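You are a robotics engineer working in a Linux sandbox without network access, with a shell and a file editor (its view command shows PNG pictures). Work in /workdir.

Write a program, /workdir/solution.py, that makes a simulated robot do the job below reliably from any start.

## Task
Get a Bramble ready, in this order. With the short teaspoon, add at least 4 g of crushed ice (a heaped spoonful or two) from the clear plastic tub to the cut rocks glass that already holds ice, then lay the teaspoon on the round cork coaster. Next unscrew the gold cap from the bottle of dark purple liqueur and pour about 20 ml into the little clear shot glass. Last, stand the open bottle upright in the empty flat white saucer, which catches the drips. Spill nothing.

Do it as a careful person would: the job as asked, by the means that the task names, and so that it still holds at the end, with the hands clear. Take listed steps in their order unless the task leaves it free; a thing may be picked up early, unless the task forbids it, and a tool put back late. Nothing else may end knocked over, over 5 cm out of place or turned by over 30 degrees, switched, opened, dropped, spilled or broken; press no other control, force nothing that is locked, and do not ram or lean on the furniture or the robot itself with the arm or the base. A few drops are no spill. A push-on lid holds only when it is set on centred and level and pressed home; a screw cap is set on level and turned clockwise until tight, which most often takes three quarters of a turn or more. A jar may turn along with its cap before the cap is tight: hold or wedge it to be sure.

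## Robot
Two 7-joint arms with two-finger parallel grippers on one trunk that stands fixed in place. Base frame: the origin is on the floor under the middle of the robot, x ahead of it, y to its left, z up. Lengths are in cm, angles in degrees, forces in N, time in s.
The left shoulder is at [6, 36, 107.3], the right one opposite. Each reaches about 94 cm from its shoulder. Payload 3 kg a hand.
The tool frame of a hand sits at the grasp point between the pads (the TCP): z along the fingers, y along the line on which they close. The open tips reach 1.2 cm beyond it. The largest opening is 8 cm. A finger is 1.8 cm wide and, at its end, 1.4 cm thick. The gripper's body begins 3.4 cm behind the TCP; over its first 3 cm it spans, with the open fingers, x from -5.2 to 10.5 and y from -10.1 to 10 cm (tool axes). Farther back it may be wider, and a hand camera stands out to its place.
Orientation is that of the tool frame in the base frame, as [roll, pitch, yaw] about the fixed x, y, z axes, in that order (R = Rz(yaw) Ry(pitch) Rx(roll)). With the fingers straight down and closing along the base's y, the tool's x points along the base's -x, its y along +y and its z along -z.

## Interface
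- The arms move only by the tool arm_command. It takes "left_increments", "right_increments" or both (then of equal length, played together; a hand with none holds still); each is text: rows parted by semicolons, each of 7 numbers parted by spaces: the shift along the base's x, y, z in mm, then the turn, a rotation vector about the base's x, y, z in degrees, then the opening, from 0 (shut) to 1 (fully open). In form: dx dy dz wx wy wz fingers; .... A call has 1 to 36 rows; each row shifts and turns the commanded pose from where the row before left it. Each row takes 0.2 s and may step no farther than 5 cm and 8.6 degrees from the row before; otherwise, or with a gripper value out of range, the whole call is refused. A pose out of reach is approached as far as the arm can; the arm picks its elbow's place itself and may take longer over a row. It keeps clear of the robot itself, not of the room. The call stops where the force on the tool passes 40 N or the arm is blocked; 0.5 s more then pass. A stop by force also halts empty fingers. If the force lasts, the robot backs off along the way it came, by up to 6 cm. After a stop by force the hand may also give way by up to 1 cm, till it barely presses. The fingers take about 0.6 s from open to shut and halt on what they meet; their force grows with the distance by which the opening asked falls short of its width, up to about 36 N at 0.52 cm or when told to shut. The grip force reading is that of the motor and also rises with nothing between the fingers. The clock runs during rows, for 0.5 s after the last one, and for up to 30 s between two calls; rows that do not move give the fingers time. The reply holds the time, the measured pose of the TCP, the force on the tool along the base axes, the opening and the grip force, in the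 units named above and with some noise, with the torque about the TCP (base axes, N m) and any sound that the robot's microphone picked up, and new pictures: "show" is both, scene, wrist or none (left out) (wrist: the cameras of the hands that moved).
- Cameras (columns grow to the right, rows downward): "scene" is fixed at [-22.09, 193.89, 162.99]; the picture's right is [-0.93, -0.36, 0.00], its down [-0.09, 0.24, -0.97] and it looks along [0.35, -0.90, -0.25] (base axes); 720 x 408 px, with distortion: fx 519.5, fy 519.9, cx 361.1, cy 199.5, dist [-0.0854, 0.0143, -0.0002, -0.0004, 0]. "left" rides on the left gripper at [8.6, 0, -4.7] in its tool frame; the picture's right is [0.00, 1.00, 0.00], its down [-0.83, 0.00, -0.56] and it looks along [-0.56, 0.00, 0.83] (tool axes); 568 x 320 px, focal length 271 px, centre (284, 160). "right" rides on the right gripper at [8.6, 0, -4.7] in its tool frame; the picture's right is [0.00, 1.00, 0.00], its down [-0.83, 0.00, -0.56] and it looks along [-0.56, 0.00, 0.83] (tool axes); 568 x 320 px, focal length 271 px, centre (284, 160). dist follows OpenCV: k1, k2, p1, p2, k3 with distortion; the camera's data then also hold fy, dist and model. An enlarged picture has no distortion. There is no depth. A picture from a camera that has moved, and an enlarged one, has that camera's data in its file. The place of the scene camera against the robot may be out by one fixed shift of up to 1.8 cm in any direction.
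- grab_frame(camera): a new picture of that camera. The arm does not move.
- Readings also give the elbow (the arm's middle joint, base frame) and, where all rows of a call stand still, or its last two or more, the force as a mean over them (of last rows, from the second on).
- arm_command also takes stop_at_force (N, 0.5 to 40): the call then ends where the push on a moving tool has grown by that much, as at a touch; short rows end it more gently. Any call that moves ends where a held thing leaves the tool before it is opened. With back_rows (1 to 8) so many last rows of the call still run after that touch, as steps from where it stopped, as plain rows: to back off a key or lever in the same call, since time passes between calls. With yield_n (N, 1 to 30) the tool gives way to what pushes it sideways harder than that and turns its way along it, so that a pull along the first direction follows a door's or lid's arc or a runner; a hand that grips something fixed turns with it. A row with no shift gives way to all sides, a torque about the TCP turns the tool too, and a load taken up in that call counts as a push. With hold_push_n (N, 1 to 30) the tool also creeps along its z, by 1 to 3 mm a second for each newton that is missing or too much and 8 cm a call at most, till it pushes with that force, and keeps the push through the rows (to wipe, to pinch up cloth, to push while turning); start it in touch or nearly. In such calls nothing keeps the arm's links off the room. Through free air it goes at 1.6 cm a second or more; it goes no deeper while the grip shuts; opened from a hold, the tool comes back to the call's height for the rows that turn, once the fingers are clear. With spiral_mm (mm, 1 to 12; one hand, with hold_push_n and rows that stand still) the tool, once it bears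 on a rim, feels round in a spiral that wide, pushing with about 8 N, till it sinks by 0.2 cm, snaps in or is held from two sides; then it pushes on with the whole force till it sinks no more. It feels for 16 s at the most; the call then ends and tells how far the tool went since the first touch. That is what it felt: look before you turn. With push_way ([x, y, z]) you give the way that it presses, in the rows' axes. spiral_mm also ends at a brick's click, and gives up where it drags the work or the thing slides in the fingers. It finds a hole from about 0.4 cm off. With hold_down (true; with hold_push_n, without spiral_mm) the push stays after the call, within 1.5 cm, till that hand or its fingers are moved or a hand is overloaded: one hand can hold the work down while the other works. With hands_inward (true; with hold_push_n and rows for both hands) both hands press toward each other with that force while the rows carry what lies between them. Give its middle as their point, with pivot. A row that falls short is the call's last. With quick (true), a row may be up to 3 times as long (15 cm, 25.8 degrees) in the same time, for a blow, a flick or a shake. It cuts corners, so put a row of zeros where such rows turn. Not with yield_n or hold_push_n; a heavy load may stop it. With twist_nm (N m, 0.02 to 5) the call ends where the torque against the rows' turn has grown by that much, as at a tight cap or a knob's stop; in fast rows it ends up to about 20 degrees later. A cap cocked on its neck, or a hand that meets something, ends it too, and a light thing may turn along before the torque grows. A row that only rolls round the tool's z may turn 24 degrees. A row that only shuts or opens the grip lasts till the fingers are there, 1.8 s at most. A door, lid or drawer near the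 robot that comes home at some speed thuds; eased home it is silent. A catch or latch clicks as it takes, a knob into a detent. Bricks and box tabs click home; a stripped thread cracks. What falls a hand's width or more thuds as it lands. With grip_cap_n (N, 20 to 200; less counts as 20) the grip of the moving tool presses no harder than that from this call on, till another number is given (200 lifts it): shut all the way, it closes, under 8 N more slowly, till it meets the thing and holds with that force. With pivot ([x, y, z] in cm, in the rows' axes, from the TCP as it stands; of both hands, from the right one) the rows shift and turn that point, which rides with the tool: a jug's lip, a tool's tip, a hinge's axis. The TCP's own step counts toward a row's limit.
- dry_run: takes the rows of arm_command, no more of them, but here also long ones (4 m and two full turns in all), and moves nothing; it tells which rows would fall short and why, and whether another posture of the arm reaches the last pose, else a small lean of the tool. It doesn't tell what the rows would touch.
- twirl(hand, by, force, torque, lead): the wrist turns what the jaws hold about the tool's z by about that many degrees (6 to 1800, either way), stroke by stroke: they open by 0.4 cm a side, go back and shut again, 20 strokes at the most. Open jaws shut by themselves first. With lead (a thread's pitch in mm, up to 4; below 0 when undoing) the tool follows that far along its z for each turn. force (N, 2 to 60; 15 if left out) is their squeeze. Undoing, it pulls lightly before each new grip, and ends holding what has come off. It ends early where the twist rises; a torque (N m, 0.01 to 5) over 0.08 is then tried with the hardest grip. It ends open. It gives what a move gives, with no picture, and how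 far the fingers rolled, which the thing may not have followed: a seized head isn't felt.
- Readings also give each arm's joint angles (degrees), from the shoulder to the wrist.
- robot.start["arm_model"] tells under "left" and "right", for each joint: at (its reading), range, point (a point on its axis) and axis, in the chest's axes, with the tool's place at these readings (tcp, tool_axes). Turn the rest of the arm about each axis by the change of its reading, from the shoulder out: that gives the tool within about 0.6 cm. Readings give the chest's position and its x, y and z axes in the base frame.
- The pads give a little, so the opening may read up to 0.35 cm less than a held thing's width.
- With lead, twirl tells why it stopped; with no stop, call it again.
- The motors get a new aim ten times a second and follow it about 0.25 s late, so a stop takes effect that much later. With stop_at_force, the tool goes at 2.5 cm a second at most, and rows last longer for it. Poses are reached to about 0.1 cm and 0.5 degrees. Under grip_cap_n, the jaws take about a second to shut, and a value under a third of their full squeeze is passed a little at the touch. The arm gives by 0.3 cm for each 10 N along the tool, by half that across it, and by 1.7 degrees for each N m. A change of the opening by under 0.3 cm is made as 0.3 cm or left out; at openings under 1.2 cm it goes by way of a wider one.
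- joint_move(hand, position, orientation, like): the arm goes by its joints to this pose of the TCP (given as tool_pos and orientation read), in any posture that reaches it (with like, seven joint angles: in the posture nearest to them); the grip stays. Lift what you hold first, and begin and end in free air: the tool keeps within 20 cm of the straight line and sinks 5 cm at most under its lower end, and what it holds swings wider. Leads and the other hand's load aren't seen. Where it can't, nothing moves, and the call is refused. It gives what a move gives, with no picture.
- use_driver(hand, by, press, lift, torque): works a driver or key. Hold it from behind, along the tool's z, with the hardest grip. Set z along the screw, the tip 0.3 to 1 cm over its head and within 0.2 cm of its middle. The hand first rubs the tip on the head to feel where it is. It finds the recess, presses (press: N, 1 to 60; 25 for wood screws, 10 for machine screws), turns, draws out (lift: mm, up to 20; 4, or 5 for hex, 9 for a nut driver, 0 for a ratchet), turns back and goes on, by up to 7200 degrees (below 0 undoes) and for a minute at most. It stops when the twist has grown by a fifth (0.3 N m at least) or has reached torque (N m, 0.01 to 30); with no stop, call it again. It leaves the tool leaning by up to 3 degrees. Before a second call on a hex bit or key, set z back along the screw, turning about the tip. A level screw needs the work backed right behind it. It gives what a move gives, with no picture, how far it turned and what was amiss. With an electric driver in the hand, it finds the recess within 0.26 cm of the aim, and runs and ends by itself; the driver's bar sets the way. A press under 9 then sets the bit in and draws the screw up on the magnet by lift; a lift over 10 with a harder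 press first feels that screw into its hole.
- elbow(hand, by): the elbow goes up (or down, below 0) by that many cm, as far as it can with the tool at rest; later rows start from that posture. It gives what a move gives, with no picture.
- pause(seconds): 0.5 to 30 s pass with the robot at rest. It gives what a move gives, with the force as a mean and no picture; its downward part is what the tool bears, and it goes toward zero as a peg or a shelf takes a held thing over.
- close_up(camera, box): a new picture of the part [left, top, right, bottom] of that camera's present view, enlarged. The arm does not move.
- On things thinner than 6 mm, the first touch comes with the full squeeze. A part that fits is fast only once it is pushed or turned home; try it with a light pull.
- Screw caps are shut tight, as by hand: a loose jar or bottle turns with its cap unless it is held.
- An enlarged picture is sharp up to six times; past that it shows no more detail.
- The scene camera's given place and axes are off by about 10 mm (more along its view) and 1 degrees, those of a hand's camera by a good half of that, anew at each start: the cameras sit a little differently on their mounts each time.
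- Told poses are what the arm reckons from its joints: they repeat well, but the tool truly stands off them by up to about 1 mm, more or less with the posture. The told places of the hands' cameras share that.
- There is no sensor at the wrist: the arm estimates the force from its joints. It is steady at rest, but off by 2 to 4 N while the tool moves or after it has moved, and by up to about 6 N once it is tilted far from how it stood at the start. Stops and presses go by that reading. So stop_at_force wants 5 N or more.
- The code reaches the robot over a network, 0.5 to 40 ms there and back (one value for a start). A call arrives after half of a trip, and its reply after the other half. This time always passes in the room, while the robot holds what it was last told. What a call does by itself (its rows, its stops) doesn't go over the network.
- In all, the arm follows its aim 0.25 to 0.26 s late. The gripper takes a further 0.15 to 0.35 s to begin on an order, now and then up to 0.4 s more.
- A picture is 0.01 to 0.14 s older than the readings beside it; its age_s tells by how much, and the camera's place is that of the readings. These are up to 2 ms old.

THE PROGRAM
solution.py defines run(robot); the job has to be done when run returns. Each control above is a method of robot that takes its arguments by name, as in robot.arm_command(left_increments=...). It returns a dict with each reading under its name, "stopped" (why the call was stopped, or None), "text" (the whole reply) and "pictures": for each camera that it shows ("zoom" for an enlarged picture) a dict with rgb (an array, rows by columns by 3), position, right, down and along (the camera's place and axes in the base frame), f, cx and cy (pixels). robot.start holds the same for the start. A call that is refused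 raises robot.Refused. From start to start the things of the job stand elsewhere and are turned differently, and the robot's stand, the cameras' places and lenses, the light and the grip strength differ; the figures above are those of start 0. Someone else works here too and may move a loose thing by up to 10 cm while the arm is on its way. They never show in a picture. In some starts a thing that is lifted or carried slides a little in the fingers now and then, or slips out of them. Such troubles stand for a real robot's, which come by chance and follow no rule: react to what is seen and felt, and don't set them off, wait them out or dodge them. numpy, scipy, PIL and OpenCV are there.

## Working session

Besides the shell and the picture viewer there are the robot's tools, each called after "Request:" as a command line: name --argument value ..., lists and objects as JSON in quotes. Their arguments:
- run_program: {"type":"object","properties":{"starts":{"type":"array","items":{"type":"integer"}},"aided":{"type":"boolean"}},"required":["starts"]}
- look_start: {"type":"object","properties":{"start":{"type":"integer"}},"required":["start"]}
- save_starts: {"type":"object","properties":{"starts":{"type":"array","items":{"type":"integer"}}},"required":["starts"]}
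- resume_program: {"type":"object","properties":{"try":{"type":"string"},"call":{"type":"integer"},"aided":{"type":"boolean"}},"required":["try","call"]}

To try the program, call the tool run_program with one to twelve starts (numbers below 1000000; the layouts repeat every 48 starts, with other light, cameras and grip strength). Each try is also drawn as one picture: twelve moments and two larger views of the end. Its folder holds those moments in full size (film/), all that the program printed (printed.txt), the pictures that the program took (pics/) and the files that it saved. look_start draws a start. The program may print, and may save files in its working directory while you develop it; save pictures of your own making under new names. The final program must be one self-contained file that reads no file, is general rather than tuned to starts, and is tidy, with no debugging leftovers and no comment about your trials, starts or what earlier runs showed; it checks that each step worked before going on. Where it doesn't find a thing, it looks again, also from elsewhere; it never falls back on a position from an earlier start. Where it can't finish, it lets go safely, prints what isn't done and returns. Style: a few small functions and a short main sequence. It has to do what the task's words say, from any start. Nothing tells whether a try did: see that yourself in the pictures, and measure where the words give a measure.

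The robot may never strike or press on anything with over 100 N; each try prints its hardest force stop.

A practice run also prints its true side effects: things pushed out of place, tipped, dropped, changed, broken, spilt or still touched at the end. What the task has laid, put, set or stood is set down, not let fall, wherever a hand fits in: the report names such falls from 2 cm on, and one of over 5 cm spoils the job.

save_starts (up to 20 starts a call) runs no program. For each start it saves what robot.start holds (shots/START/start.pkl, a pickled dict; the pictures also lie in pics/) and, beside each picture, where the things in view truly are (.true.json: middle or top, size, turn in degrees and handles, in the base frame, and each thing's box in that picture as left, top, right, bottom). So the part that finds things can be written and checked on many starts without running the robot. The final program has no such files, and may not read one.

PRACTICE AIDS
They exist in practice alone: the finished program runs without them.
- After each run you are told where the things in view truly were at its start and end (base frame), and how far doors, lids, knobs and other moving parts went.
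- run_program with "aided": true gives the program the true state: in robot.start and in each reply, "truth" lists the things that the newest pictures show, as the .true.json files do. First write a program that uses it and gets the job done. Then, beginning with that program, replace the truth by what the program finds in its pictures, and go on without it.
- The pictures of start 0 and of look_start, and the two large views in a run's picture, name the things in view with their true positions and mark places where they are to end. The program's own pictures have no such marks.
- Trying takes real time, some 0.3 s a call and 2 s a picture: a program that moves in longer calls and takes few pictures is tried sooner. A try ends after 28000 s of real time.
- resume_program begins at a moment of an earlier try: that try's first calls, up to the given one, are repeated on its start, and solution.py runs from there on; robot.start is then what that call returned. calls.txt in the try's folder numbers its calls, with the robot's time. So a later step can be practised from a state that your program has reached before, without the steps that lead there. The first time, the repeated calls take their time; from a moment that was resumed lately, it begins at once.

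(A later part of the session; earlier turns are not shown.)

```bash
cd /workdir; cat dev/p3_job.py
```

```text
# ---------------------------------------------------------------- picking and placing

def unmoved(before, after):
    return apart(before, after) < 1.2 and swing(before[2], after[2]) < 6


def approach(arm, name, ways_to, skip=(), looks=1, gently=False):
    """Follow the best path to a thing through its first poses and look from each, as it may be moved.

    ways_to gives the paths to a place, and their dislike. Returns the path's index and the path, fitted to where the thing is now.
    """
    confirmed = False
    for _ in range(5):
        expected = arm.bar.places[name]
        index = (arm.glide if gently else arm.reach)(*ways_to(expected), skip)
        path = ways_to(expected)[0][index]
        for stage in range(looks):
            if stage:
                arm.follow([path[stage]], pace=2.0)
            seen, place = sight(snapshot(arm), name), arm.bar.places[name]
            if not ((seen or confirmed) and unmoved(expected, place)):
                break
            path = ways_to(place)[0][index]
        else:
            return index, path
        if stage:
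            arm.follow(path[stage - 1::-1], pace=2.0)
        confirmed = not seen and apart(find(arm.bar, name), expected) < 1.2
        if not seen and not arm.other.held:
            arm.other.park()
    raise Setback(f"the {name} does not stay in one place")


def close_on(arm, name, widths):
    arm.grip(0.0)
    if not widths[0] < arm.read("width") < widths[1]:
        arm.grip(min(1.0, widths[1] / 8 + 0.2))
        raise Setback(f"the fingers missed the {name}")


def touch_down(arm, pose):
    """Lower the tool to about this pose, feeling for the touch."""
    arm.follow([raised(pose, 1.5)], pace=2.0, stop_at_force=15)
    for force in (5, 8, 12):
        rows = int((arm.pose[0][2] - pose[0][2] + 0.7) / 0.12) + 1
        if not arm.play([(0, 0, -1.2, 0, 0, 0)] * rows, stop_at_force=force) or arm.pose[0][2] < pose[0][2] + 0.35:
            break
    if arm.pose[0][2] > pose[0][2] + 1.0:
        raise Setback(f"something is in the way of the {arm.name} hand")


def set_down(arm, pose, opening):
    arm.check_grip()
    touch_down(arm, pose)
    arm.forget_load()
    arm.grip(opening)


def put_aside(arm, poses, dislike, opening):
    """Put the load down at the easiest of these poses of the tool."""
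    set_down(arm, poses[arm.reach([[raised(pose, 12), pose] for pose in poses], dislike)], opening)
    arm.rise()


# ---------------------------------------------------------------- the ice

HANDLE_END, HANDLE_FLAT = -5.3, 0.3

# Holds on the teaspoon: how far from its middle toward the bowl the fingers press and then close, their turn and lean, and a cost.
WORKING_HOLDS = [(HANDLE_END, along, 0, lean, abs(along + 2.3) / 3 + abs(lean - 36) / 40)
                 for along in (-2.3, -1.5, -3.2) for lean in (36, 25)]
SHIFTING_HOLDS = [(press, along, turn, lean, 8 + 2 * (press == along) + abs(lean - 15) / 100)
                  for along in (1.0, -2.3, -3.8) for press in (HANDLE_END, along) for turn in (0, 180) for lean in (-10, 0, 15, 30, 40)]

# A stroke through the ice: the bowl's advance, its height over the ice and its pitch.
STROKE = [(-3.5, 1.1, 40), (-1.5, -1.6, 40), (0, -2.4, 33), (0.6, -1.8, 25), (0.6, 0.6, 20)]
SHALLOWEST_ICE = 4.4

# For emptying the spoon: its advance and height from the middle of the rocks glass's foot, and the share of the full pitch.
TIPPING = [(-0.9, 13.5, 0), (-1.0, 11.9, 0.35), (-0.6, 11.7, 1)]


def way_to_spoon(place, hold):
    """The path for a hold: two poses above the teaspoon, the press on it, and the grasp."""
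    press, along, turn, lean, _ = hold
    middle, axes = over(place, 1.4 + abs(lean) / 130), tool_axes(place[2] + turn, lean)
    grasp = middle + along * toward(place[2]), axes
    return [raised(grasp, 13), raised(grasp, 5), (middle + press * toward(place[2]) + (press - HANDLE_END) / 10 * UP, axes), grasp]


def hold_costs(arm, places, holds):
    """For each place of the teaspoon, how awkward the easiest of these holds would be."""
    strains = arm.least_strain([pose for place, hold in product(places, holds) for pose in way_to_spoon(place, hold)[2:]], ["teaspoon"])
    return (strains.reshape(len(places), len(holds), 2).sum(2) + [hold[-1] for hold in holds]).min(1)


def spoon_room(bar, place):
    """How far the teaspoon would be at this place from other things, and from the counter's edge."""
    balls = np.array([(*(over(place) + along * toward(place[2])), 1.5) for along in range(-7, 8, 2)])
    return min(gaps(balls, bar.blocks(["teaspoon"])).min(), *(bar.along_and_depth(end)[1] - 1 for end in balls[[0, -1]]))


def bowl_at(arm, point, heading, pitch, aslant=0):
    """The tool's pose that has the teaspoon's bowl at the point, and tipped forward or so much aslant."""
    return arm.carrying(point, spin(UP, heading) @ spin(toward(90 + aslant), pitch), BOWL)


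def spoon_landing(arm, place, height, pitch):
    """The tool's pose that brings the teaspoon to rest at a place, on its bowl first if it is pitched."""
    return bowl_at(arm, over(place, height) + spin(UP, place[2]) @ BOWL, place[2], pitch)


def put_spoon_aside(arm):
    """Lay the teaspoon nearby, where there is room to take its handle for scooping."""
    bar, here = arm.bar, arm.load_place
    places = [(*spot[:2], here[2] + turn) for spot in bar.free_spots(here, 30, 2.5) for turn in range(0, 360, 20)]
    places = [place for place in places if spoon_room(bar, place) > 2]
    dislike = hold_costs(arm, places, WORKING_HOLDS[:1]) + [apart(place, here) / 30 + swing(place[2], here[2]) / 400 for place in places]
    put_aside(arm, [spoon_landing(arm, place, 0, pitch) for place, pitch in product(places, (0, 18))],
              np.add.outer(dislike, (0, 2)).ravel(), 0.35)


def drag_spoon(arm):
    """Draw the teaspoon along the counter under the fingertips, to where it lies more in the open."""
    bar, here = arm.bar, np.array(arm.bar.places["teaspoon"])
    shifts = np.array([distance * toward(heading) for distance, heading in product((2, 4, 6, 9, 12), range(0, 360, 20))])
    clear = [spoon_room(bar, here + shift) > 1.5 and spoon_room(bar, here + shift / 2) > 0 for shift in shifts]
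    costs = np.where(clear, hold_costs(arm, here + shifts, WORKING_HOLDS[:1] + SHIFTING_HOLDS[2::5]), np.inf) + np.hypot(*shifts.T[:2]) / 10
    presses = [(along, along, turn, lean, along > 0) for along, turn, lean in product((HANDLE_END, BOWL[0]), range(0, 360, 30), (36, 20, 0, -20))]
    options = list(product(np.argsort(costs)[:8], presses))

    def drags(place):
        ways = [(way_to_spoon(place, hold), shifts[best]) for best, hold in options]
        return [[*way[:3], (way[2][0] + shift, way[2][1])] for way, shift in ways], [costs[best] + hold[-1] for best, hold in options]

    arm.grip(0.0)
    index, path = approach(arm, "teaspoon", drags, skip=["teaspoon"], looks=2)
    touch_down(arm, path[2])
    (position, axes), shift = raised(arm.pose, -0.2), shifts[options[index][0]]
    arm.follow([(position, axes), (position + shift, axes)], pace=0.5, stop_at_force=25)
    arm.follow([raised(arm.pose, 13)], pace=2.0)
    bar.places["teaspoon"] = tuple(bar.places["teaspoon"] + shift)
    find(bar, "teaspoon", arm)


def press_level(arm, path):
    """Press on the teaspoon's handle: a spoon that lies rolled would turn on edge between the pads."""
    place = arm.bar.places["teaspoon"]
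    arm.grip(0.0)
    touch_down(arm, path[2])
    arm.follow([raised(arm.pose, 1.5), path[1]], pace=2.0)
    arm.grip(0.35)
    if not (sight(snapshot(arm), "teaspoon") and unmoved(place, arm.bar.places["teaspoon"])):
        raise Setback("the teaspoon has been moved")


def take_spoon(arm):
    """Take the teaspoon by its handle; where the hand has no room for that, first move it elsewhere."""
    holds = WORKING_HOLDS + SHIFTING_HOLDS

    def grasps(place):
        return [way_to_spoon(place, hold) for hold in holds], [hold[-1] for hold in holds]

    for _ in range(4):
        arm.grip(0.35)
        try:
            index, path = approach(arm, "teaspoon", grasps, skip=["teaspoon"], looks=2)
        except NoWay:
            drag_spoon(arm)
            continue
        press_level(arm, path)
        place = arm.bar.places["teaspoon"]
        above, *_, grasp = way_to_spoon(place, holds[index])
        with suppress(Setback):
            arm.follow([grasp], pace=0.5, stop_at_force=10)
        close_on(arm, "teaspoon", (0.1, 1.3))
        arm.note_load("teaspoon", over(place), spin(UP, place[2]))
        arm.follow([above], pace=2.0)
        if index < len(WORKING_HOLDS):
            return
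        put_spoon_aside(arm)
    raise Setback("there is no room to take the teaspoon's handle")


def check_spoon(arm):
    """Hold the empty teaspoon over the bare counter, to see how it sits in the fingers now."""
    arm.check_grip()
    if arm.read("width") < HANDLE_FLAT:
        raise Setback("the teaspoon has turned on edge")
    position, axes = arm.load_pose
    here = position + axes @ BOWL
    options = list(product(arm.bar.free_spots(here, 25, 6), (0, -40, 40)))
    with suppress(Setback):
        arm.glide([[bowl_at(arm, over(spot, 13.5), bearing(axes[:, 0]) + turn, 0)] for spot, turn in options],
                  [apart(spot, here) / 20 + abs(turn) / 100 for spot, turn in options], pace=4.0)
    if refit(arm, snapshot(arm), "empty bowl", (1, 0, 0.15), (3.0, 30), 0.02) < 0.33:
        raise Setback("the teaspoon does not sit well in the fingers")


def scoop(arm, sites):
    """Fill the spoon at the best of the sites: points on the ice, in the tub's own axes. Returns that site."""
    options = list(product([site for site in sites if site[2] > SHALLOWEST_ICE - 1], (0, 180), (0, -20, 20), (0, 8)))

    def strokes(tub):
        paths = []
        for site, way, slant, steeper in options:
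            point, heading = over(tub) + spin(UP, tub[2]) @ np.maximum(site, (-9, -9, SHALLOWEST_ICE)), tub[2] + way + slant
            lifted = over(point + 0.6 * toward(heading), 13)
            paths.append([bowl_at(arm, over(point - 3.5 * toward(heading), 18), heading, 10),
                          bowl_at(arm, over(point - 3.5 * toward(heading), 13), heading, 40)]
                         + [bowl_at(arm, point + s * toward(heading) + z * UP, heading, pitch + steeper) for s, z, pitch in STROKE]
                         + [bowl_at(arm, lifted - 2 * UP, heading, 20), bowl_at(arm, lifted, heading, 0)])
        return paths, [-site[2] / 2 + abs(slant) / 100 + steeper / 10 for site, _, slant, steeper in options]

    index, path = approach(arm, "tub", strokes, looks=2)
    arm.follow(path[2:3], pace=2.0, stop_at_force=15)
    with suppress(Setback):
        arm.follow(path[3:-2], pace=0.5, stop_at_force=15)
    arm.follow(path[-2:], pace=1.0)
    return options[index][0]


def tip_into_glass(arm):
    """Empty the spoon into the rocks glass; returns how many spoonfuls went in."""
    turns = list(product(range(-240, 241, 30), range(-60, 61, 20), (0, -35, 35), (0, 12)))
    position, axes = arm.load_pose

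    def tips(glass):
        halfway, heading = over((position + axes @ BOWL + over(glass)) / 2, 13.5), bearing(axes[:, 0])
        paths = [[bowl_at(arm, halfway, heading + before / 2, 0)] for before, *_ in turns]
        for (path, (before, during, aslant, flatter)), (advance, height, share) in product(zip(paths, turns), TIPPING):
            way = heading + before + during * share
            path.append(bowl_at(arm, over(glass, height) + advance * toward(way + aslant), way, share * (85 - flatter), aslant))
        return paths, np.abs(turns) @ (1 / 900, 1 / 900, 1 / 60, 1 / 50)

    _, path = approach(arm, "rocks glass", tips, gently=True)
    load = spoonfuls(arm)
    arm.follow(path[1:], pace=1.5)
    arm.act("pause", seconds=0.7)
    arm.follow(path[2:0:-1])
    return max(0.0, load - spoonfuls(arm))


def add_ice(bar):
    arm = bar.arm_for("teaspoon", bar.places["tub"])
    if not arm.held:
        arm.other.park()
        bar.ice_sites = ice_sites(arm)
        take_spoon(arm)
    for _ in range(3):
        check_spoon(arm)
        taken = scoop(arm, bar.ice_sites)
        bar.ice_sites = [site - UP * (apart(site, taken) < 2.5) for site in bar.ice_sites]
        bar.spoonfuls += tip_into_glass(arm)
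        if bar.spoonfuls > 1.5:
            return
    raise Setback("the spoon brings up too little ice")


def lay_spoon(bar):
    arm = bar.arm_for("teaspoon", bar.places["tub"])
    if not arm.held:
        take_spoon(arm)
    check_spoon(arm)
    options = list(product(range(0, 360, 20), (0, 9, 18)))

    def landings(coaster):
        poses = [spoon_landing(arm, (*(over(coaster) - 0.6 * toward(heading))[:2], heading), 0.5, pitch) for heading, pitch in options]
        return [[raised(pose, 13), raised(pose, 4), pose] for pose in poses], [pitch / 9 for _, pitch in options]

    _, (above, _, landing) = approach(arm, "coaster", landings, skip=["coaster"], looks=2)
    set_down(arm, landing, 0.35)
    arm.follow([above])
    if apart(find(bar, "teaspoon", arm), find(bar, "coaster", arm)) > 2.5:
        raise Setback("the teaspoon is not on the coaster")
    arm.park()


# ---------------------------------------------------------------- the liqueur

MEASURE = 20.0
LIP = np.array([0.0, 0.0, 22.3])
CARRY_HEIGHT = 11.5


def take_bottle(bar):
    """Take the bottle round its body from the side, unless it is held already; returns the arm that holds it."""
    arm = bar.arm_for("bottle", np.add(bar.places.get("bottle", 0), bar.places["saucer"]) / 2)
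    options = list(product(range(0, 360, 15), (9.3, 10.5)))

    def grasps(place):
        return ([[(over(place, height + up) - back * toward(heading), tool_axes(heading, 88))
                  for back, up in ((9.3, 9), (5.3, 6), (2.8, 5), (0.3, 0))] for heading, height in options],
                [(height - 9.3) / 4 for _, height in options])

    if not arm.held:
        arm.other.park()
        arm.grip(1.0)
        index, path = approach(arm, "bottle", grasps, skip=["bottle"], looks=3)
        arm.follow(path[-1:], pace=0.7, stop_at_force=12)
        close_on(arm, "bottle", (5.4, 6.3))
        arm.note_load("bottle", over(bar.places["bottle"]), spin(UP, options[index][0]))
    return arm


def upright(arm, point, heading):
    return arm.carrying(point, spin(UP, heading))


def carry_bottle(arm, spots, dislike, skip=()):
    """Carry the bottle upright to above the easiest of these spots; returns the tool's pose down there."""
    here, paths, costs = arm.load_place, [], []
    for (spot, cost), height, turn, early in product(zip(spots, dislike), (3.5, 7.5, CARRY_HEIGHT), range(-160, 161, 20), (0, 0.6)):
        paths.append([upright(arm, over(here, height), here[2] + early * turn),
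                      upright(arm, over(spot, height), here[2] + turn), upright(arm, over(spot, 0.5), here[2] + turn)])
        costs.append(cost + height / 30 + abs(turn) / 400 + early / 3)
    return raised(paths[arm.glide(paths, costs, skip)][2], -0.5)


def carry_bottle_aside(arm, near):
    spots = sorted(arm.bar.free_spots(near, 40, 5), key=lambda spot: apart(spot, near))[:30:3]
    return carry_bottle(arm, spots, np.linspace(0, 0.6, len(spots)))


def release_bottle(arm, landing):
    set_down(arm, landing, 1.0)
    position, axes = arm.pose
    arm.follow([(position - back * toward(bearing(axes[:, 2])) + up * UP, axes) for back, up in ((2.5, 2), (6, 4), (9, 9))], pace=1.5)


def reach_for_cap(helper):
    """Look at the bottle's top from two sides and bring the open fingers round the cap; returns False if it is off."""
    holder = helper.other
    options = list(product(range(0, 360, 30), (-70, 70)))

    def descents(cap):
        return [[(cap + up * UP, tool_axes(heading + share * turn, 0)) for up, share in ((10, 1), (10, 0), (1.5, 0))] for heading, turn in options]

    expected = holder.load_pose[0] + 20.6 * holder.load_pose[1][:, 2]
    helper.grip(0.7)
    index = helper.reach(descents(expected), others=holder.balls()[0, :-len(LOAD_BALLS["bottle"])])
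    pictures = [snapshot(helper)]
    helper.follow(descents(expected)[index][1:2])
    pictures.append(snapshot(helper))
    cap, score = shifted(pictures, "cap", expected, np.eye(3), (1.6, 1.6, 2), 0.2)
    if shifted(pictures, "neck", holder.load_pose[0], np.eye(3), (1.6, 1.6, 1.2), 0.2)[1] > max(score - 0.08, 0.58):
        return False
    if score < CLEARLY:
        raise Setback("the cap is not to be seen")
    holder.note_load("bottle", holder.load_pose[0] + cap - expected, holder.load_pose[1])
    helper.follow(descents(cap)[index][1:2])
    helper.follow(descents(cap)[index][2:], pace=0.5, stop_at_force=10)
    return True


def unscrew(arm):
    with suppress(Setback):
        for _ in range(3):
            arm.act("twirl", hand=arm.name, by=-720, force=30, torque=1.5, lead=-3)
            if 2.5 < arm.read("width") < 3.25:
                arm.opening = 0.0
                arm.follow([raised(arm.pose, 4)], pace=0.6, stop_at_force=12)
                arm.note_load("cap", arm.pose[0] - 1.5 * UP, spin(UP, bearing(arm.pose[1][:, 0])))
                return
    arm.grip(0.7)
    raise Setback("the cap does not come off")


def uncap(bar):
    """One hand holds the bottle just clear of the counter, and the other unscrews the cap."""
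    holder = take_bottle(bar)
    helper, here = holder.other, holder.load_place
    spots = sorted((spot for spot in bar.free_spots(here, 60, 5) if apart(spot, helper.shoulder) < 64), key=lambda spot: apart(spot, here))[:30:3]
    between = over((holder.shoulder + helper.shoulder) / 2 + (45, 0, 0))
    holder.follow([raised(carry_bottle(holder, [*spots, between], [*np.linspace(0, 0.6, len(spots)), 3]), 0.6)], pace=1.5)
    if reach_for_cap(helper):
        unscrew(helper)
        helper.check_grip()


def put_cap_aside(arm):
    spots = [spot for spot in arm.bar.free_spots(arm.pose[0], 45, 4) if apart(spot, arm.bar.places["shot glass"]) > 12]
    options = list(product(spots, ((180, 0), (120, 0), (240, 0), (0, 20))))
    put_aside(arm, [(over(spot, 1.5 + lean / 40), tool_axes(bearing(spot - arm.shoulder) + turn, lean)) for spot, (turn, lean) in options],
              [(apart(spot, arm.shoulder) + apart(spot, arm.pose[0]) + lean) / 40 for spot, (_, lean) in options], 0.6)


def put_cap_away(bar):
    for arm in bar.arms:
        if arm.held == "cap":
            try:
                put_cap_aside(arm)
            except Setback:
                arm.park()
                if arm.other.held:
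                    carry_bottle_aside(arm.other, bar.places["saucer"])
                raise
            arm.park()


def pouring_pose(arm, glass, way, tilt, lift=0.0):
    """The tool's pose for a way to pour: the neck's heading, the hand's turn from it, and spare height."""
    heading, turn, spare = way
    sine, cosine = np.sin(np.radians(tilt)), np.cos(np.radians(tilt))
    lip = over(glass, max(8.4, 2.4 + 22.3 * cosine + 3 * sine) + spare + lift) - toward(heading) * (0.3 + max(0, 60 - tilt) / 5)
    return arm.carrying(lip, spin(toward(heading + 90), tilt) @ spin(UP, heading + turn), LIP)


def plan_pour(holder, glass):
    """A way to pour for which the other hand's camera can see the glass: the way, its path and that view."""
    watcher, centre, here = holder.other, over(glass, 3.5), holder.load_place
    ways = list(product(range(0, 360, 15), range(-45, 46, 15), (0, 1.5)))
    paths = [[upright(holder, over(here, CARRY_HEIGHT), here[2])]
             + [pouring_pose(holder, glass, way, tilt, lift) for tilt, lift in ((0, 9), (30, 5), (60, 1), (75, 0), (95, 0))]
             for way in ways]
    across = bearing(watcher.shoulder - holder.shoulder)
    dislike = np.array([abs(turn) / 100 + lift / 4 + swing(heading, across) / 250 for heading, turn, lift in ways])
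    for plan in holder.straight_way(paths, dislike):
        heading, others = ways[plan[0]][0], holder.balls(plan[1][-3:]).reshape(-1, 4)
        views = [view for view in product((22, 30, 42), range(0, 360, 15), (15, 25, 35))
                 if swing(view[1], heading) > 50 and clear_sight(watcher, view_pose(centre, *view), centre, "shot glass", others[:len(FOREARM)])]
        awkward = [abs(swing(way, heading) - 100) / 100 + distance / 60 + down / 60 for distance, way, down in views]
        look = watcher.plan([[view_pose(centre, *view)] for view in views], awkward, others=others)
        if look:
            return ways[plan[0]], paths[plan[0]], view_pose(centre, *views[look[0]])
    raise Setback("there is no room to pour")


def trickle(holder, watcher, glass, way, tilt):
    """Tilt the bottle on little by little while the level rises, and tilt it back at the measure."""
    bar, first, settled = holder.bar, close_up(watcher, over(glass, 5), 6.5), False
    brightness, fit, depth = wall_brightness(first, glass), locate([first], "shot glass", glass, (0.6, 0.6))[1], bar.depth_poured
    while tilt < 94:
        picture = close_up(watcher, over(glass, 5), 6.5)
        if bar.depth_poured == depth and locate([picture], "shot glass", glass, (0.6, 0.6))[1] < 0.6 * fit:
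            raise Setback("the shot glass has been moved")
        darkening, before = brightness - wall_brightness(picture, glass), millilitres(bar.depth_poured)
        bar.depth_poured = depth + dark_depth(darkening)
        volume = millilitres(bar.depth_poured)
        if settled and volume > MEASURE - 3.5:
            return
        settled = volume + 0.7 * (volume - before) > MEASURE
        step = -5 if settled else 0 if volume - before > 1.5 else 0.2 if (darkening > 0.35).mean() > 0.003 else 0.5
        if holder.play(holder.legs([pouring_pose(holder, glass, way, tilt + step)], pouring_pose(holder, glass, way, tilt))):
            raise Setback("the bottle has met something")
        if settled:
            holder.act("pause", seconds=1.0)
        tilt += step
    raise Setback("the level in the shot glass does not rise")


def pour(bar):
    holder = take_bottle(bar)
    with suppress(Setback):
        find(bar, "shot glass", looks=1)
    watcher, glass = holder.other, bar.places["shot glass"]
    watcher.park()
    way, path, view = plan_pour(holder, glass)
    holder.follow(path[:4] + [pouring_pose(holder, glass, way, 70)], pace=2.0)
    try:
        if apart(find(bar, "shot glass"), glass) > 1.2:
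            raise Setback("the shot glass is not under the bottle")
        glass = bar.places["shot glass"]
        watcher.park()
        watcher.reach([[view]])
        refit(holder, snapshot(watcher), "neck", UP, (2.5, 10), 0.15)
        holder.follow([pouring_pose(holder, glass, way, 74)], pace=1.0)
        trickle(holder, watcher, glass, way, 74)
    finally:
        holder.follow([pouring_pose(holder, glass, way, 70)], pace=2.0)
        watcher.park()
        holder.follow(path[3:0:-1], pace=2.0)


def stand_bottle(bar):
    holder = take_bottle(bar)
    expected = bar.places["saucer"]
    position, axes = carry_bottle(holder, [expected], [0], skip=["saucer"])
    moved = over(find(bar, "saucer")) - over(expected)
    if np.linalg.norm(moved) > 1.5:
        raise Setback("the saucer has been moved")
    release_bottle(holder, (position + moved + 0.6 * UP, axes))
    if apart(find(bar, "bottle", holder), find(bar, "saucer", holder.other)) > 2.5:
        raise Setback("the bottle is not in the saucer")
    for arm in bar.arms:
        arm.park()


# ---------------------------------------------------------------- the job

STEPS = {
    "looking the counter over": survey,
    "adding the ice": add_ice,
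    "laying the teaspoon on the coaster": lay_spoon,
    "unscrewing the cap": uncap,
    "putting the cap down": put_cap_away,
    "pouring the liqueur": pour,
    "standing the bottle in the saucer": stand_bottle,
}


def recover(bar, thoroughly):
    """After a setback: clear the empty hands away, and look for what has slipped out of them, or for everything."""
    lost = [arm.held for arm in bar.arms if arm.lost_load]
    for arm in bar.arms:
        if arm.held in lost:
            arm.forget_load()
        if not arm.held:
            arm.park()
    for name in list(bar.places) if thoroughly else lost:
        with suppress(Setback):
            find(bar, name)
    for arm in bar.arms:
        if arm.held == "teaspoon" and (arm.read("width") < HANDLE_FLAT or spoonfuls(arm) < 0.8):
            put_spoon_aside(arm)
        if not arm.held:
            arm.park()


def persist(bar, step):
    """Try a step a few times, in ever more varied ways; returns whether it was done."""
    for attempt in range(7):
        bar.variety = 0.25 * max(0, attempt - 1)
        try:
            if attempt:
                recover(bar, thoroughly=attempt % 3 == 0)
            step(bar)
            return True
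        except Setback as setback:
            print(f"Setback: {setback}.")
    return False


def let_go(bar):
    """Put down whatever the hands hold, and clear them away."""
    for arm in sorted(bar.arms, key=lambda arm: arm.held == "bottle"):
        with suppress(Setback):
            if arm.held == "bottle":
                release_bottle(arm, carry_bottle_aside(arm, arm.load_place))
            elif arm.held:
                (put_cap_aside if arm.held == "cap" else put_spoon_aside)(arm)
            arm.park()


def run(robot):
    bar = Bar(robot)
    for done, step in enumerate(STEPS.values()):
        if not persist(bar, step):
            let_go(bar)
            print("Not done:", ", ".join(list(STEPS)[done:]) + ".")
            return
    print(f"Done: the ice is in, and {millilitres(bar.depth_poured):.0f} ml are poured.")
```

```bash
cd /workdir; cat dev/p1_motion.py
```

```text
"""Get a Bramble ready: spoon ice into the rocks glass, then pour a shot of liqueur.

Lengths are in cm and angles in degrees, in the base frame. A pose is (position, axes),
a path is a list of poses, and a thing's place on the counter is (x, y, yaw).
"""
from contextlib import suppress
from itertools import product

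import cv2
import numpy as np
from scipy.optimize import least_squares
from scipy.spatial.distance import cdist
from scipy.spatial.transform import Rotation

COUNTER = 90.0
TRAVEL_HEIGHT = 33.0
LEAST_BEND = 20.0
UP = np.array([0.0, 0.0, 1.0])
RANDOM = np.random.default_rng(0)

# Half length, half width, corner radius and height of each thing.
SHAPES = {
    "tub": (8.9, 6.3, 2.3, 8.6),
    "rocks glass": (4.1, 4.1, 4.1, 9.6),
    "teaspoon": (7.0, 1.45, 1.45, 1.4),
    "coaster": (5.0, 5.0, 5.0, 0.6),
    "bottle": (3.0, 3.0, 3.0, 22.6),
    "shot glass": (2.5, 2.5, 2.5, 6.0),
    "saucer": (6.8, 6.8, 6.8, 1.8),
    "cap": (1.55, 1.55, 1.55, 2.0),
}

# The hand camera's place and its right, down and along axes, in the tool frame.
CAMERA_PLACE = np.array([8.6, 0.0, -4.7])
CAMERA_AXES = np.array([[0.0, 1.0, 0.0], [-0.827, 0.0, -0.562], [-0.562, 0.0, 0.827]])

# Balls (x, y, z, radius) in the tool frame that cover the gripper's body, camera and wrist.
HAND_BALLS = np.array(
    [(x, y, -4.5, 1.0) for x in (-0.9, 0.9) for y in np.linspace(-9.2, 9.2, 9)]
    + [(0, y, -7.6, 3.2 - abs(y) / 12) for y in np.linspace(-7.8, 7.8, 7)]
    + [(-3.6, 0, -5.6, 2.0), (8.4, 0, -5.6, 2.1), (5, 0, -7.5, 1.2), (5, 5, -13, 2.8)]
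    + [(0, 0, z, 5.2) for z in (-13, -17, -21, -25)])
NO_BALLS = np.zeros((0, 4))

# Balls that cover the forearm: the share of the way from wrist to elbow, the offset along the wrist's axis, the radius.
FOREARM = np.array([(0, -8, 5.5), (0.25, -7, 4.5), (0, 0, 6), (0.25, 0, 7), (0.5, 0, 7.5), (0.75, 0, 7), (1, 0, 7)])
BARE_ARM = len(FOREARM) + len(HAND_BALLS)

# Balls that cover what is carried, about the middle of its foot.
LOAD_BALLS = {
    "teaspoon": np.array([(5.6, 0, 1.2, 1.3), (3.7, 0, 1.2, 1.3)] + [(x, 0, 1.1 + x / 8, 0.5) for x in range(-7, 3)]),
    "bottle": np.array([(0, 0, z, 3.0) for z in (3, 5.5, 8, 10.5, 12.5)] + [(0, 0, z, 1.45) for z in (17, 19, 21)]
                       + [(2.2 * np.cos(a), 2.2 * np.sin(a), 0.8, 0.9) for a in np.arange(8) * np.pi / 4]),
    "cap": np.array([(0, 0, 1.0, 1.6)]),
}

# Elbow-up postures from which the inverse kinematics sets out, one for each way of the wrist.
POSTURES = np.array([(0, 10, 0, 100, j5, 70, j7) for j5 in (-100, 0, 100) for j7 in (-150, -45, 60)], float)


class Setback(Exception):
    """A step did not go as it should."""


class NoWay(Setback):
    """None of the paths in question is clear."""


# ---------------------------------------------------------------- geometry

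def spin(axis, angle):
    return Rotation.from_rotvec(np.multiply.outer(angle, np.asarray(axis, float)), degrees=True).as_matrix()


def toward(heading):
    return np.array([np.cos(np.radians(heading)), np.sin(np.radians(heading)), 0.0])


def bearing(vector):
    return np.degrees(np.arctan2(vector[1], vector[0]))


def swing(a, b):
    """The smaller angle between two headings."""
    return abs((a - b + 180) % 360 - 180)


def over(place, height=0.0):
    return np.array([place[0], place[1], COUNTER + height])


def apart(a, b):
    return np.hypot(a[0] - b[0], a[1] - b[1])


def raised(pose, by):
    return pose[0] + by * UP, pose[1]


def placed(balls, position, axes):
    """Balls given in a frame's own axes, for one or many poses of that frame."""
    centres = position[..., None, :] + balls[:, :3] @ np.swapaxes(axes, -1, -2)
    return np.concatenate([centres, np.broadcast_to(balls[:, 3:], (*centres.shape[:-1], 1))], -1)


def tool_axes(heading, lean):
    """The camera's side faces the heading; the fingers swing that way from straight down by lean."""
    return spin(UP, heading) @ spin((0, 1, 0), -lean) @ np.diag([1.0, -1.0, -1.0])


def view_pose(point, distance, heading, down):
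    """The camera looks along the heading and down at the point, which shows clear of the fingers."""
    axes = tool_axes(heading + 180, down - 63)
    sight = np.cos(np.radians(down)) * toward(heading) - np.sin(np.radians(down)) * UP
    return point - distance * sight - axes @ CAMERA_PLACE, axes


def gaps(balls, blocks):
    """The distance from each ball to the nearest block. The tub and the rocks glass count by their walls only."""
    least = np.full(balls.shape[:-1], 99.0)
    for name, (x, y, yaw), (length, width, corner, height) in blocks:
        local = np.abs((balls[..., :2] - (x, y)) @ spin(UP, yaw)[:2, :2]) - (length - corner, width - corner)
        side = np.linalg.norm(np.maximum(local, 0), axis=-1) + np.minimum(local.max(-1), 0) - corner
        top = balls[..., 2] - COUNTER - height
        if name in ("tub", "rocks glass"):
            side = np.maximum(side, -side - 0.8 + 0.1 * np.minimum(top, 0))
        gap = np.hypot(np.maximum(side, 0), np.maximum(top, 0)) + np.minimum(np.maximum(side, top), 0)
        least = np.minimum(least, gap - balls[..., 3])
    return least


# ---------------------------------------------------------------- the arms

class Linkage:
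    """Kinematics of one arm, for many postures at once."""

    def __init__(self, start, name):
        model, chest = start["arm_model"][name], np.array(start["chest axes"])
        self.zero = np.array(model["at"])
        self.low, self.high = np.array(model["range"]).T
        self.low[3] = LEAST_BEND
        self.points = np.array(model["point"]) @ chest + start["chest position"]
        self.axes = np.array(model["axis"]) @ chest
        self.tcp = np.array(model["tcp"]) @ chest + start["chest position"]
        self.tool = Rotation.from_matrix((np.array(model["tool_axes"]) @ chest).T).as_matrix()

    def forward(self, q):
        """The tool's position and axes, the joints' points, and the Jacobian (30 cm weigh as a radian)."""
        turn, shift, points, axes = np.tile(np.eye(3), (len(q), 1, 1)), np.zeros((len(q), 3)), [], []
        for j in range(7):
            points.append(turn @ self.points[j] + shift)
            axes.append(turn @ self.axes[j])
            turn = turn @ spin(self.axes[j], q[:, j] - self.zero[j])
            shift = points[j] - turn @ self.points[j]
        tcp, points, axes = turn @ self.tcp + shift, np.stack(points, 1), np.stack(axes, 1)
        jacobian = np.concatenate([np.cross(axes, tcp[:, None] - points) / 30, axes], 2).transpose(0, 2, 1)
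        return tcp, turn @ self.tool, points, jacobian

    def solve(self, q, position, axes, rounds, power):
        """The postures near q that reach the poses, and whether they do.

        The elbow gives way to keep the joints from their limits: only near them if the power is high.
        """
        for left in range(rounds, -1, -1):
            tcp, tool, _, jacobian = self.forward(q)
            twist = Rotation.from_matrix(axes @ tool.transpose(0, 2, 1)).as_rotvec()
            error = np.concatenate([(position - tcp) / 30, twist], 1)[..., None]
            if left == 0:
                return q, np.linalg.norm(error[..., 0], axis=1) < 0.01
            drift = -0.3 * (left > 2) * ((2 * q - self.low - self.high) / (self.high - self.low))[..., None] ** power
            back = jacobian.transpose(0, 2, 1)
            step = (drift + back @ np.linalg.solve(jacobian @ back + 0.002 * np.eye(6), error - jacobian @ drift))[..., 0]
            step /= np.maximum(1, np.abs(step).max(1, keepdims=True) / 0.4)
            q = np.clip(q + np.degrees(step), self.low, self.high)


class Arm:
    """One arm with its gripper and camera."""

    def __init__(self, bar, name):
        self.bar, self.name = bar, name
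        self.linkage = Linkage(bar.robot.start, name)
        self.shoulder = self.linkage.points[0]
        self.opening = 1.0
        self.held, self.hold = None, None
        self.camera_error = np.zeros(6)

    def read(self, what):
        return np.array(self.bar.reading[f"{self.name}_{what}"], float)

    @property
    def other(self):
        return next(arm for arm in self.bar.arms if arm is not self)

    @property
    def pose(self):
        return self.read("tool_pos"), Rotation.from_euler("xyz", self.read("orientation"), degrees=True).as_matrix()

    @property
    def load_pose(self):
        position, axes = self.pose
        return position + axes @ self.hold[0], axes @ self.hold[1]

    @property
    def load_place(self):
        position, axes = self.load_pose
        return position[0], position[1], bearing(axes[:, 0])

    @property
    def lost_load(self):
        return self.held is not None and self.read("width") < 0.07

    def check_grip(self):
        if self.lost_load:
            raise Setback(f"the {self.held} has slipped out")

    def forget_load(self):
        """Record that the load has left the hand, and is on the counter below it."""
        self.bar.places[self.held], self.held = self.load_place, None

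    def note_load(self, name, position, axes):
        """Record that the hand holds this thing, which has this pose now."""
        tcp, tool = self.pose
        self.held, self.hold = name, (tool.T @ (position - tcp), tool.T @ axes)
        self.bar.places.pop(name, None)

    def carrying(self, position, axes, point=(0, 0, 0)):
        """The tool's pose that gives the load these axes and brings a point of it to the position."""
        tool = axes @ self.hold[1].T
        return position - axes @ point - tool @ self.hold[0], tool

    def aloft(self, pose):
        """A pose at travelling height over this one, drawn in if it is far from the shoulder."""
        position, axes = pose
        wrist = position - 20 * axes[:, 2]
        inward = max(0.0, apart(wrist, self.shoulder) - 64) * toward(bearing(self.shoulder - wrist))
        return over(position + inward, max(TRAVEL_HEIGHT, position[2] - COUNTER)), axes

    def riding(self):
        """Balls in the tool frame that cover the hand, the fingers and the load, in that order."""
        half = self.read("width") / 2
        fingers = [(0, side * (half + r - 0.3), z, r) for side in (-1, 1) for z, r in ((0.2, 1.0), (-2.0, 1.4))]
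        return np.concatenate([HAND_BALLS, fingers, placed(LOAD_BALLS[self.held], *self.hold) if self.held else NO_BALLS])

    def balls(self, q=None):
        """Balls that cover the forearm and all that rides on it, in these postures or the present one."""
        tcp, tool, points, jacobian = self.linkage.forward(self.read("joint angles")[None] if q is None else q)
        wrist, elbow = points[:, 5], points[:, 3]
        centres = wrist[:, None] + FOREARM[:, :2] @ np.stack([elbow - wrist, jacobian[:, 3:, 5]], 1)
        forearm = np.dstack([centres, np.broadcast_to(FOREARM[:, 2], centres.shape[:2])])
        return np.concatenate([forearm, placed(self.riding(), tcp, tool)], 1)

    def strain(self, q, blocks, others):
        """How near postures come to a collision, a joint's limit or a singularity; inf if too near."""
        balls = self.balls(q)
        body = balls[:, :BARE_ARM]
        room = np.minimum(gaps(balls, blocks).min(1), (body[..., 2] - body[..., 3]).min(1) - COUNTER)
        elbowroom = (cdist(balls[..., :3].reshape(-1, 3), others[:, :3]) - others[:, 3]).min(1).reshape(len(q), -1)
        play = np.minimum(q - self.linkage.low, self.linkage.high - q).min(1)
        jacobian = self.linkage.forward(q)[3]
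        agility = np.sqrt(np.abs(np.linalg.eigvalsh(jacobian @ jacobian.transpose(0, 2, 1))[:, 0]))
        ease = np.stack([room / 2.5, (elbowroom - balls[..., 3]).min(1) / 8, play / 30, agility / 0.3])
        return np.where(ease.min(0) > 0.12, (np.log(np.clip(ease, 0.1, 1)) ** 2).sum(0) + (q[:, 2] / 80) ** 4, np.inf)

    def least_strain(self, poses, skip):
        """The strain of the easiest posture for each of the poses."""
        positions, axes = (np.repeat([pose[part] for pose in poses], len(POSTURES), axis=0) for part in (0, 1))
        q, reached = self.linkage.solve(np.tile(POSTURES, (len(poses), 1)), positions, axes, 22, power=3)
        return np.where(reached, self.strain(q, self.bar.blocks(skip), self.other.balls()[0]), np.inf).reshape(len(poses), -1).min(1)

    def rehearse(self, positions, axes, cost, jump, blocks, others):
        """Follow paths in thought: the cheapest one's index and its postures, or None if all fail."""
        here = self.read("joint angles")
        seeds = np.vstack([here, POSTURES]) if jump else here[None]
        index, q = np.repeat(np.arange(len(cost)), len(seeds)), np.tile(seeds, (len(cost), 1))
        cost = cost[index]
        if jump:
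            q, reached = self.linkage.solve(q, positions[index, 0], axes[index, 0], 22, power=3)
            cost = cost + np.where(reached, np.abs(q - here).sum(1) / 1500 + (q[:, 2] / 150) ** 2, np.inf)
            for share in np.linspace(1, 0.125, 8):
                cost = cost + (0.5 if share == 1 else 0.05) * self.strain(here + share * (q - here), blocks, others)
        trail = q[:, None]
        for k in range(1, positions.shape[1]):
            shift = positions[:, k] - positions[:, k - 1]
            twist = Rotation.from_matrix(axes[:, k] @ axes[:, k - 1].transpose(0, 2, 1)).as_rotvec()
            steps = int(max(np.linalg.norm(shift, axis=1).max() / 4, np.linalg.norm(twist, axis=1).max() / 0.3)) + 1
            for share in np.arange(1, steps + 1) / steps:
                clear = np.isfinite(cost)
                index, q, cost, trail = index[clear], q[clear], cost[clear], trail[clear]
                if not len(q):
                    return None
                turned = Rotation.from_rotvec(share * twist[index]).as_matrix() @ axes[index, k - 1]
                q, reached = self.linkage.solve(q, positions[index, k - 1] + share * shift[index], turned, 5, power=7)
                cost = cost + np.where(reached, self.strain(q, blocks, others), np.inf) * 2 / steps / positions.shape[1]
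            trail = np.concatenate([trail, q[:, None]], 1)
        best = np.argmin(cost)
        return (index[best], trail[best]) if np.isfinite(cost[best]) else None

    def plan(self, paths, dislike=0.0, skip=(), jump=True, others=None):
        """Choose an easy, clear path of little dislike: its index and the postures along it, or None.

        With jump the arm goes by its joints to a pose above the path, else in a straight line.
        """
        if not paths:
            return None
        blocks, others = self.bar.blocks(skip), self.other.balls()[0] if others is None else others
        paths = [[self.aloft(path[0]) if jump else self.pose] + path for path in paths]
        positions, axes = (np.array([[pose[part] for pose in path] for path in paths]) for part in (0, 1))
        room = gaps(placed(self.riding(), positions[:, 1:], axes[:, 1:]), blocks).min((1, 2))
        dislike = np.where(room > 0.3, dislike + np.maximum(0, 1 - room / 2.5) ** 2, np.inf) + self.bar.variety * RANDOM.random(len(room))
        order, batch = np.argsort(dislike)[:np.isfinite(dislike).sum()], 50 if jump else 400
        for first in range(0, len(order), batch):
            some = order[first:first + batch]
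            found = self.rehearse(positions[some], axes[some], dislike[some], jump, blocks, others)
            if found:
                return some[found[0]], found[1]
        return None

    def act(self, control, **arguments):
        """Use one of the robot's controls; returns why it stopped early, if it did."""
        self.bar.reading = getattr(self.bar.robot, control)(**arguments)
        return self.bar.reading["stopped"]

    def increments(self, rows):
        text = "; ".join(" ".join(f"{value:.3f}" for value in (*row, self.opening)) for row in rows)
        return {f"{self.name}_increments": text}

    def legs(self, path, start=None):
        """The shift (mm) and turn that lead to each pose of the path in turn, from the start or the present pose."""
        return [np.r_[10 * (to[0] - at[0]), Rotation.from_matrix(to[1] @ at[1].T).as_rotvec(degrees=True)]
                for at, to in zip([start or self.pose] + path, path)]

    def can_follow(self, path):
        count = 36 // len(path)
        reply = self.bar.robot.dry_run(**self.increments(np.repeat(self.legs(path), count, axis=0) / count))
        return "row " not in str(reply.get(f"{self.name} hand would fall short"))

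    def play(self, rows, **stops):
        for first in range(0, len(rows), 36):
            if self.act("arm_command", **self.increments(rows[first:first + 36]), **stops):
                return self.bar.reading["stopped"]
        return None

    def follow(self, path, pace=4.0, **stops):
        """Go through the poses in straight lines, by pace cm a row at the most."""
        rows, (position, axes) = [], path[-1]
        for leg in self.legs(path):
            count = int(max(np.linalg.norm(leg[:3]) / 10 / pace, np.linalg.norm(leg[3:]) / min(8, 2 + 2 * pace))) + 1
            rows += [leg / count] * count
        stopped = self.play(rows, **stops)
        if stopped or np.linalg.norm(self.pose[0] - position) > 0.8 or np.trace(axes @ self.pose[1].T) < 2.997:
            raise Setback(f"the {self.name} arm did not get there: {stopped or 'it fell short'}")

    def grip(self, opening):
        self.opening = opening
        self.play([np.zeros(6)])

    def rise(self):
        if self.pose[0][2] < COUNTER + TRAVEL_HEIGHT - 3:
            paths = [[raised(self.pose, lift), self.aloft(self.pose)] for lift in (12, 6, 1)]
            plan = next(self.straight_way(paths), None)
            self.follow(paths[plan[0]] if plan else next(filter(self.can_follow, paths), paths[-1]))

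    def reach(self, paths, dislike=0.0, skip=(), others=None):
        """Swing over to the first pose of the easiest clear path, and return that path's index."""
        self.rise()
        dislike = np.zeros(len(paths)) + dislike
        while plan := self.plan(paths, dislike, skip, True, others):
            index, trail = plan
            position, axes = self.aloft(paths[index][0])
            with suppress(self.bar.robot.Refused):
                self.act("joint_move", hand=self.name, position=position.tolist(), like=trail[0].tolist(),
                         orientation=Rotation.from_matrix(axes).as_euler("xyz", degrees=True).tolist())
                if self.can_follow(paths[index]):
                    self.follow(paths[index][:1])
                    return index
            dislike[index] = np.inf
        raise NoWay(f"the {self.name} arm has no clear way")

    def straight_way(self, paths, dislike=0.0, skip=()):
        """The clear paths that the arm can follow from where it is, as plans, the easiest first."""
        dislike = np.zeros(len(paths)) + dislike
        while plan := self.plan(paths, dislike, skip, jump=False):
            if self.can_follow(paths[plan[0]]):
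                yield plan
            dislike[plan[0]] = np.inf

    def glide(self, paths, dislike=0.0, skip=(), pace=1.7):
        """Carry a load gently through the first two poses of the easiest clear path; return its index."""
        for index, _ in self.straight_way(paths, dislike, skip):
            self.follow(paths[index][:2], pace)
            return index
        raise NoWay(f"the {self.name} arm has no clear way")

    def park(self):
        """Wait high up on the arm's own side."""
        side = np.sign(self.shoulder[1])
        headings = side * np.array([35, 55, 15])
        self.reach([[(over(self.shoulder + 42 * toward(h), 42), tool_axes(h + 180, 0))] for h in headings], [0, 0.3, 0.6])


class Bar:
    """The robot, and what it knows of the counter."""

    def __init__(self, robot):
        self.robot, self.reading = robot, robot.start
        self.arms = [Arm(self, "left"), Arm(self, "right")]
        self.places, self.variety = {}, 0.0
        self.edge, self.clutter = None, []
        self.ice_sites, self.spoonfuls, self.depth_poured = [], 0.0, 0.0

    def blocks(self, skip=()):
        return self.clutter + [(name, place, SHAPES[name]) for name, place in self.places.items() if name not in skip]

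    def arm_for(self, name, point):
        """The arm that holds the thing, else the one nearer to the point."""
        return min(self.arms, key=lambda arm: (arm.held != name, apart(arm.shoulder, point)))

    def spot(self, along, depth):
        """The point so far to the right along the counter's front edge, and so far in from it."""
        return over(self.edge) + along * toward(self.edge[2] - 90) + depth * toward(self.edge[2])

    def along_and_depth(self, point):
        return [(over(point) - over(self.edge)) @ toward(self.edge[2] + turn) for turn in (-90, 0)]

    def fence(self, left, right):
        """Keep out of the bar tools at the back of the counter and whatever stands beyond these ends."""
        walls = [(0, 31 + 200, 1.0), (0, 34 + 200, 10.0), (0, 37 + 200, 19.0), (0, 52 + 200, 60.0),
                 (left - 200, 200, 7.0), (right + 200, 200, 2.5), (right + 203, 200, 7.0), (right + 200, 22 + 200, 16.0)]
        self.clutter = [("clutter", (*self.spot(along, depth)[:2], self.edge[2]), (200, 200, 0, height))
                        for along, depth, height in walls]

    def free_spots(self, near, radius, margin):
        """Points on the open counter near a point, with this much room all round."""
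        along, _ = self.along_and_depth(near)
        spots = np.array([self.spot(along + a, d) for a, d in product(np.arange(-radius, radius, 3), np.arange(margin + 1, 30, 3))])
        room = gaps(np.column_stack([spots, np.zeros(len(spots))]), [(n.upper(), p, s) for n, p, s in self.blocks()])
        return list(spots[room > margin])
```

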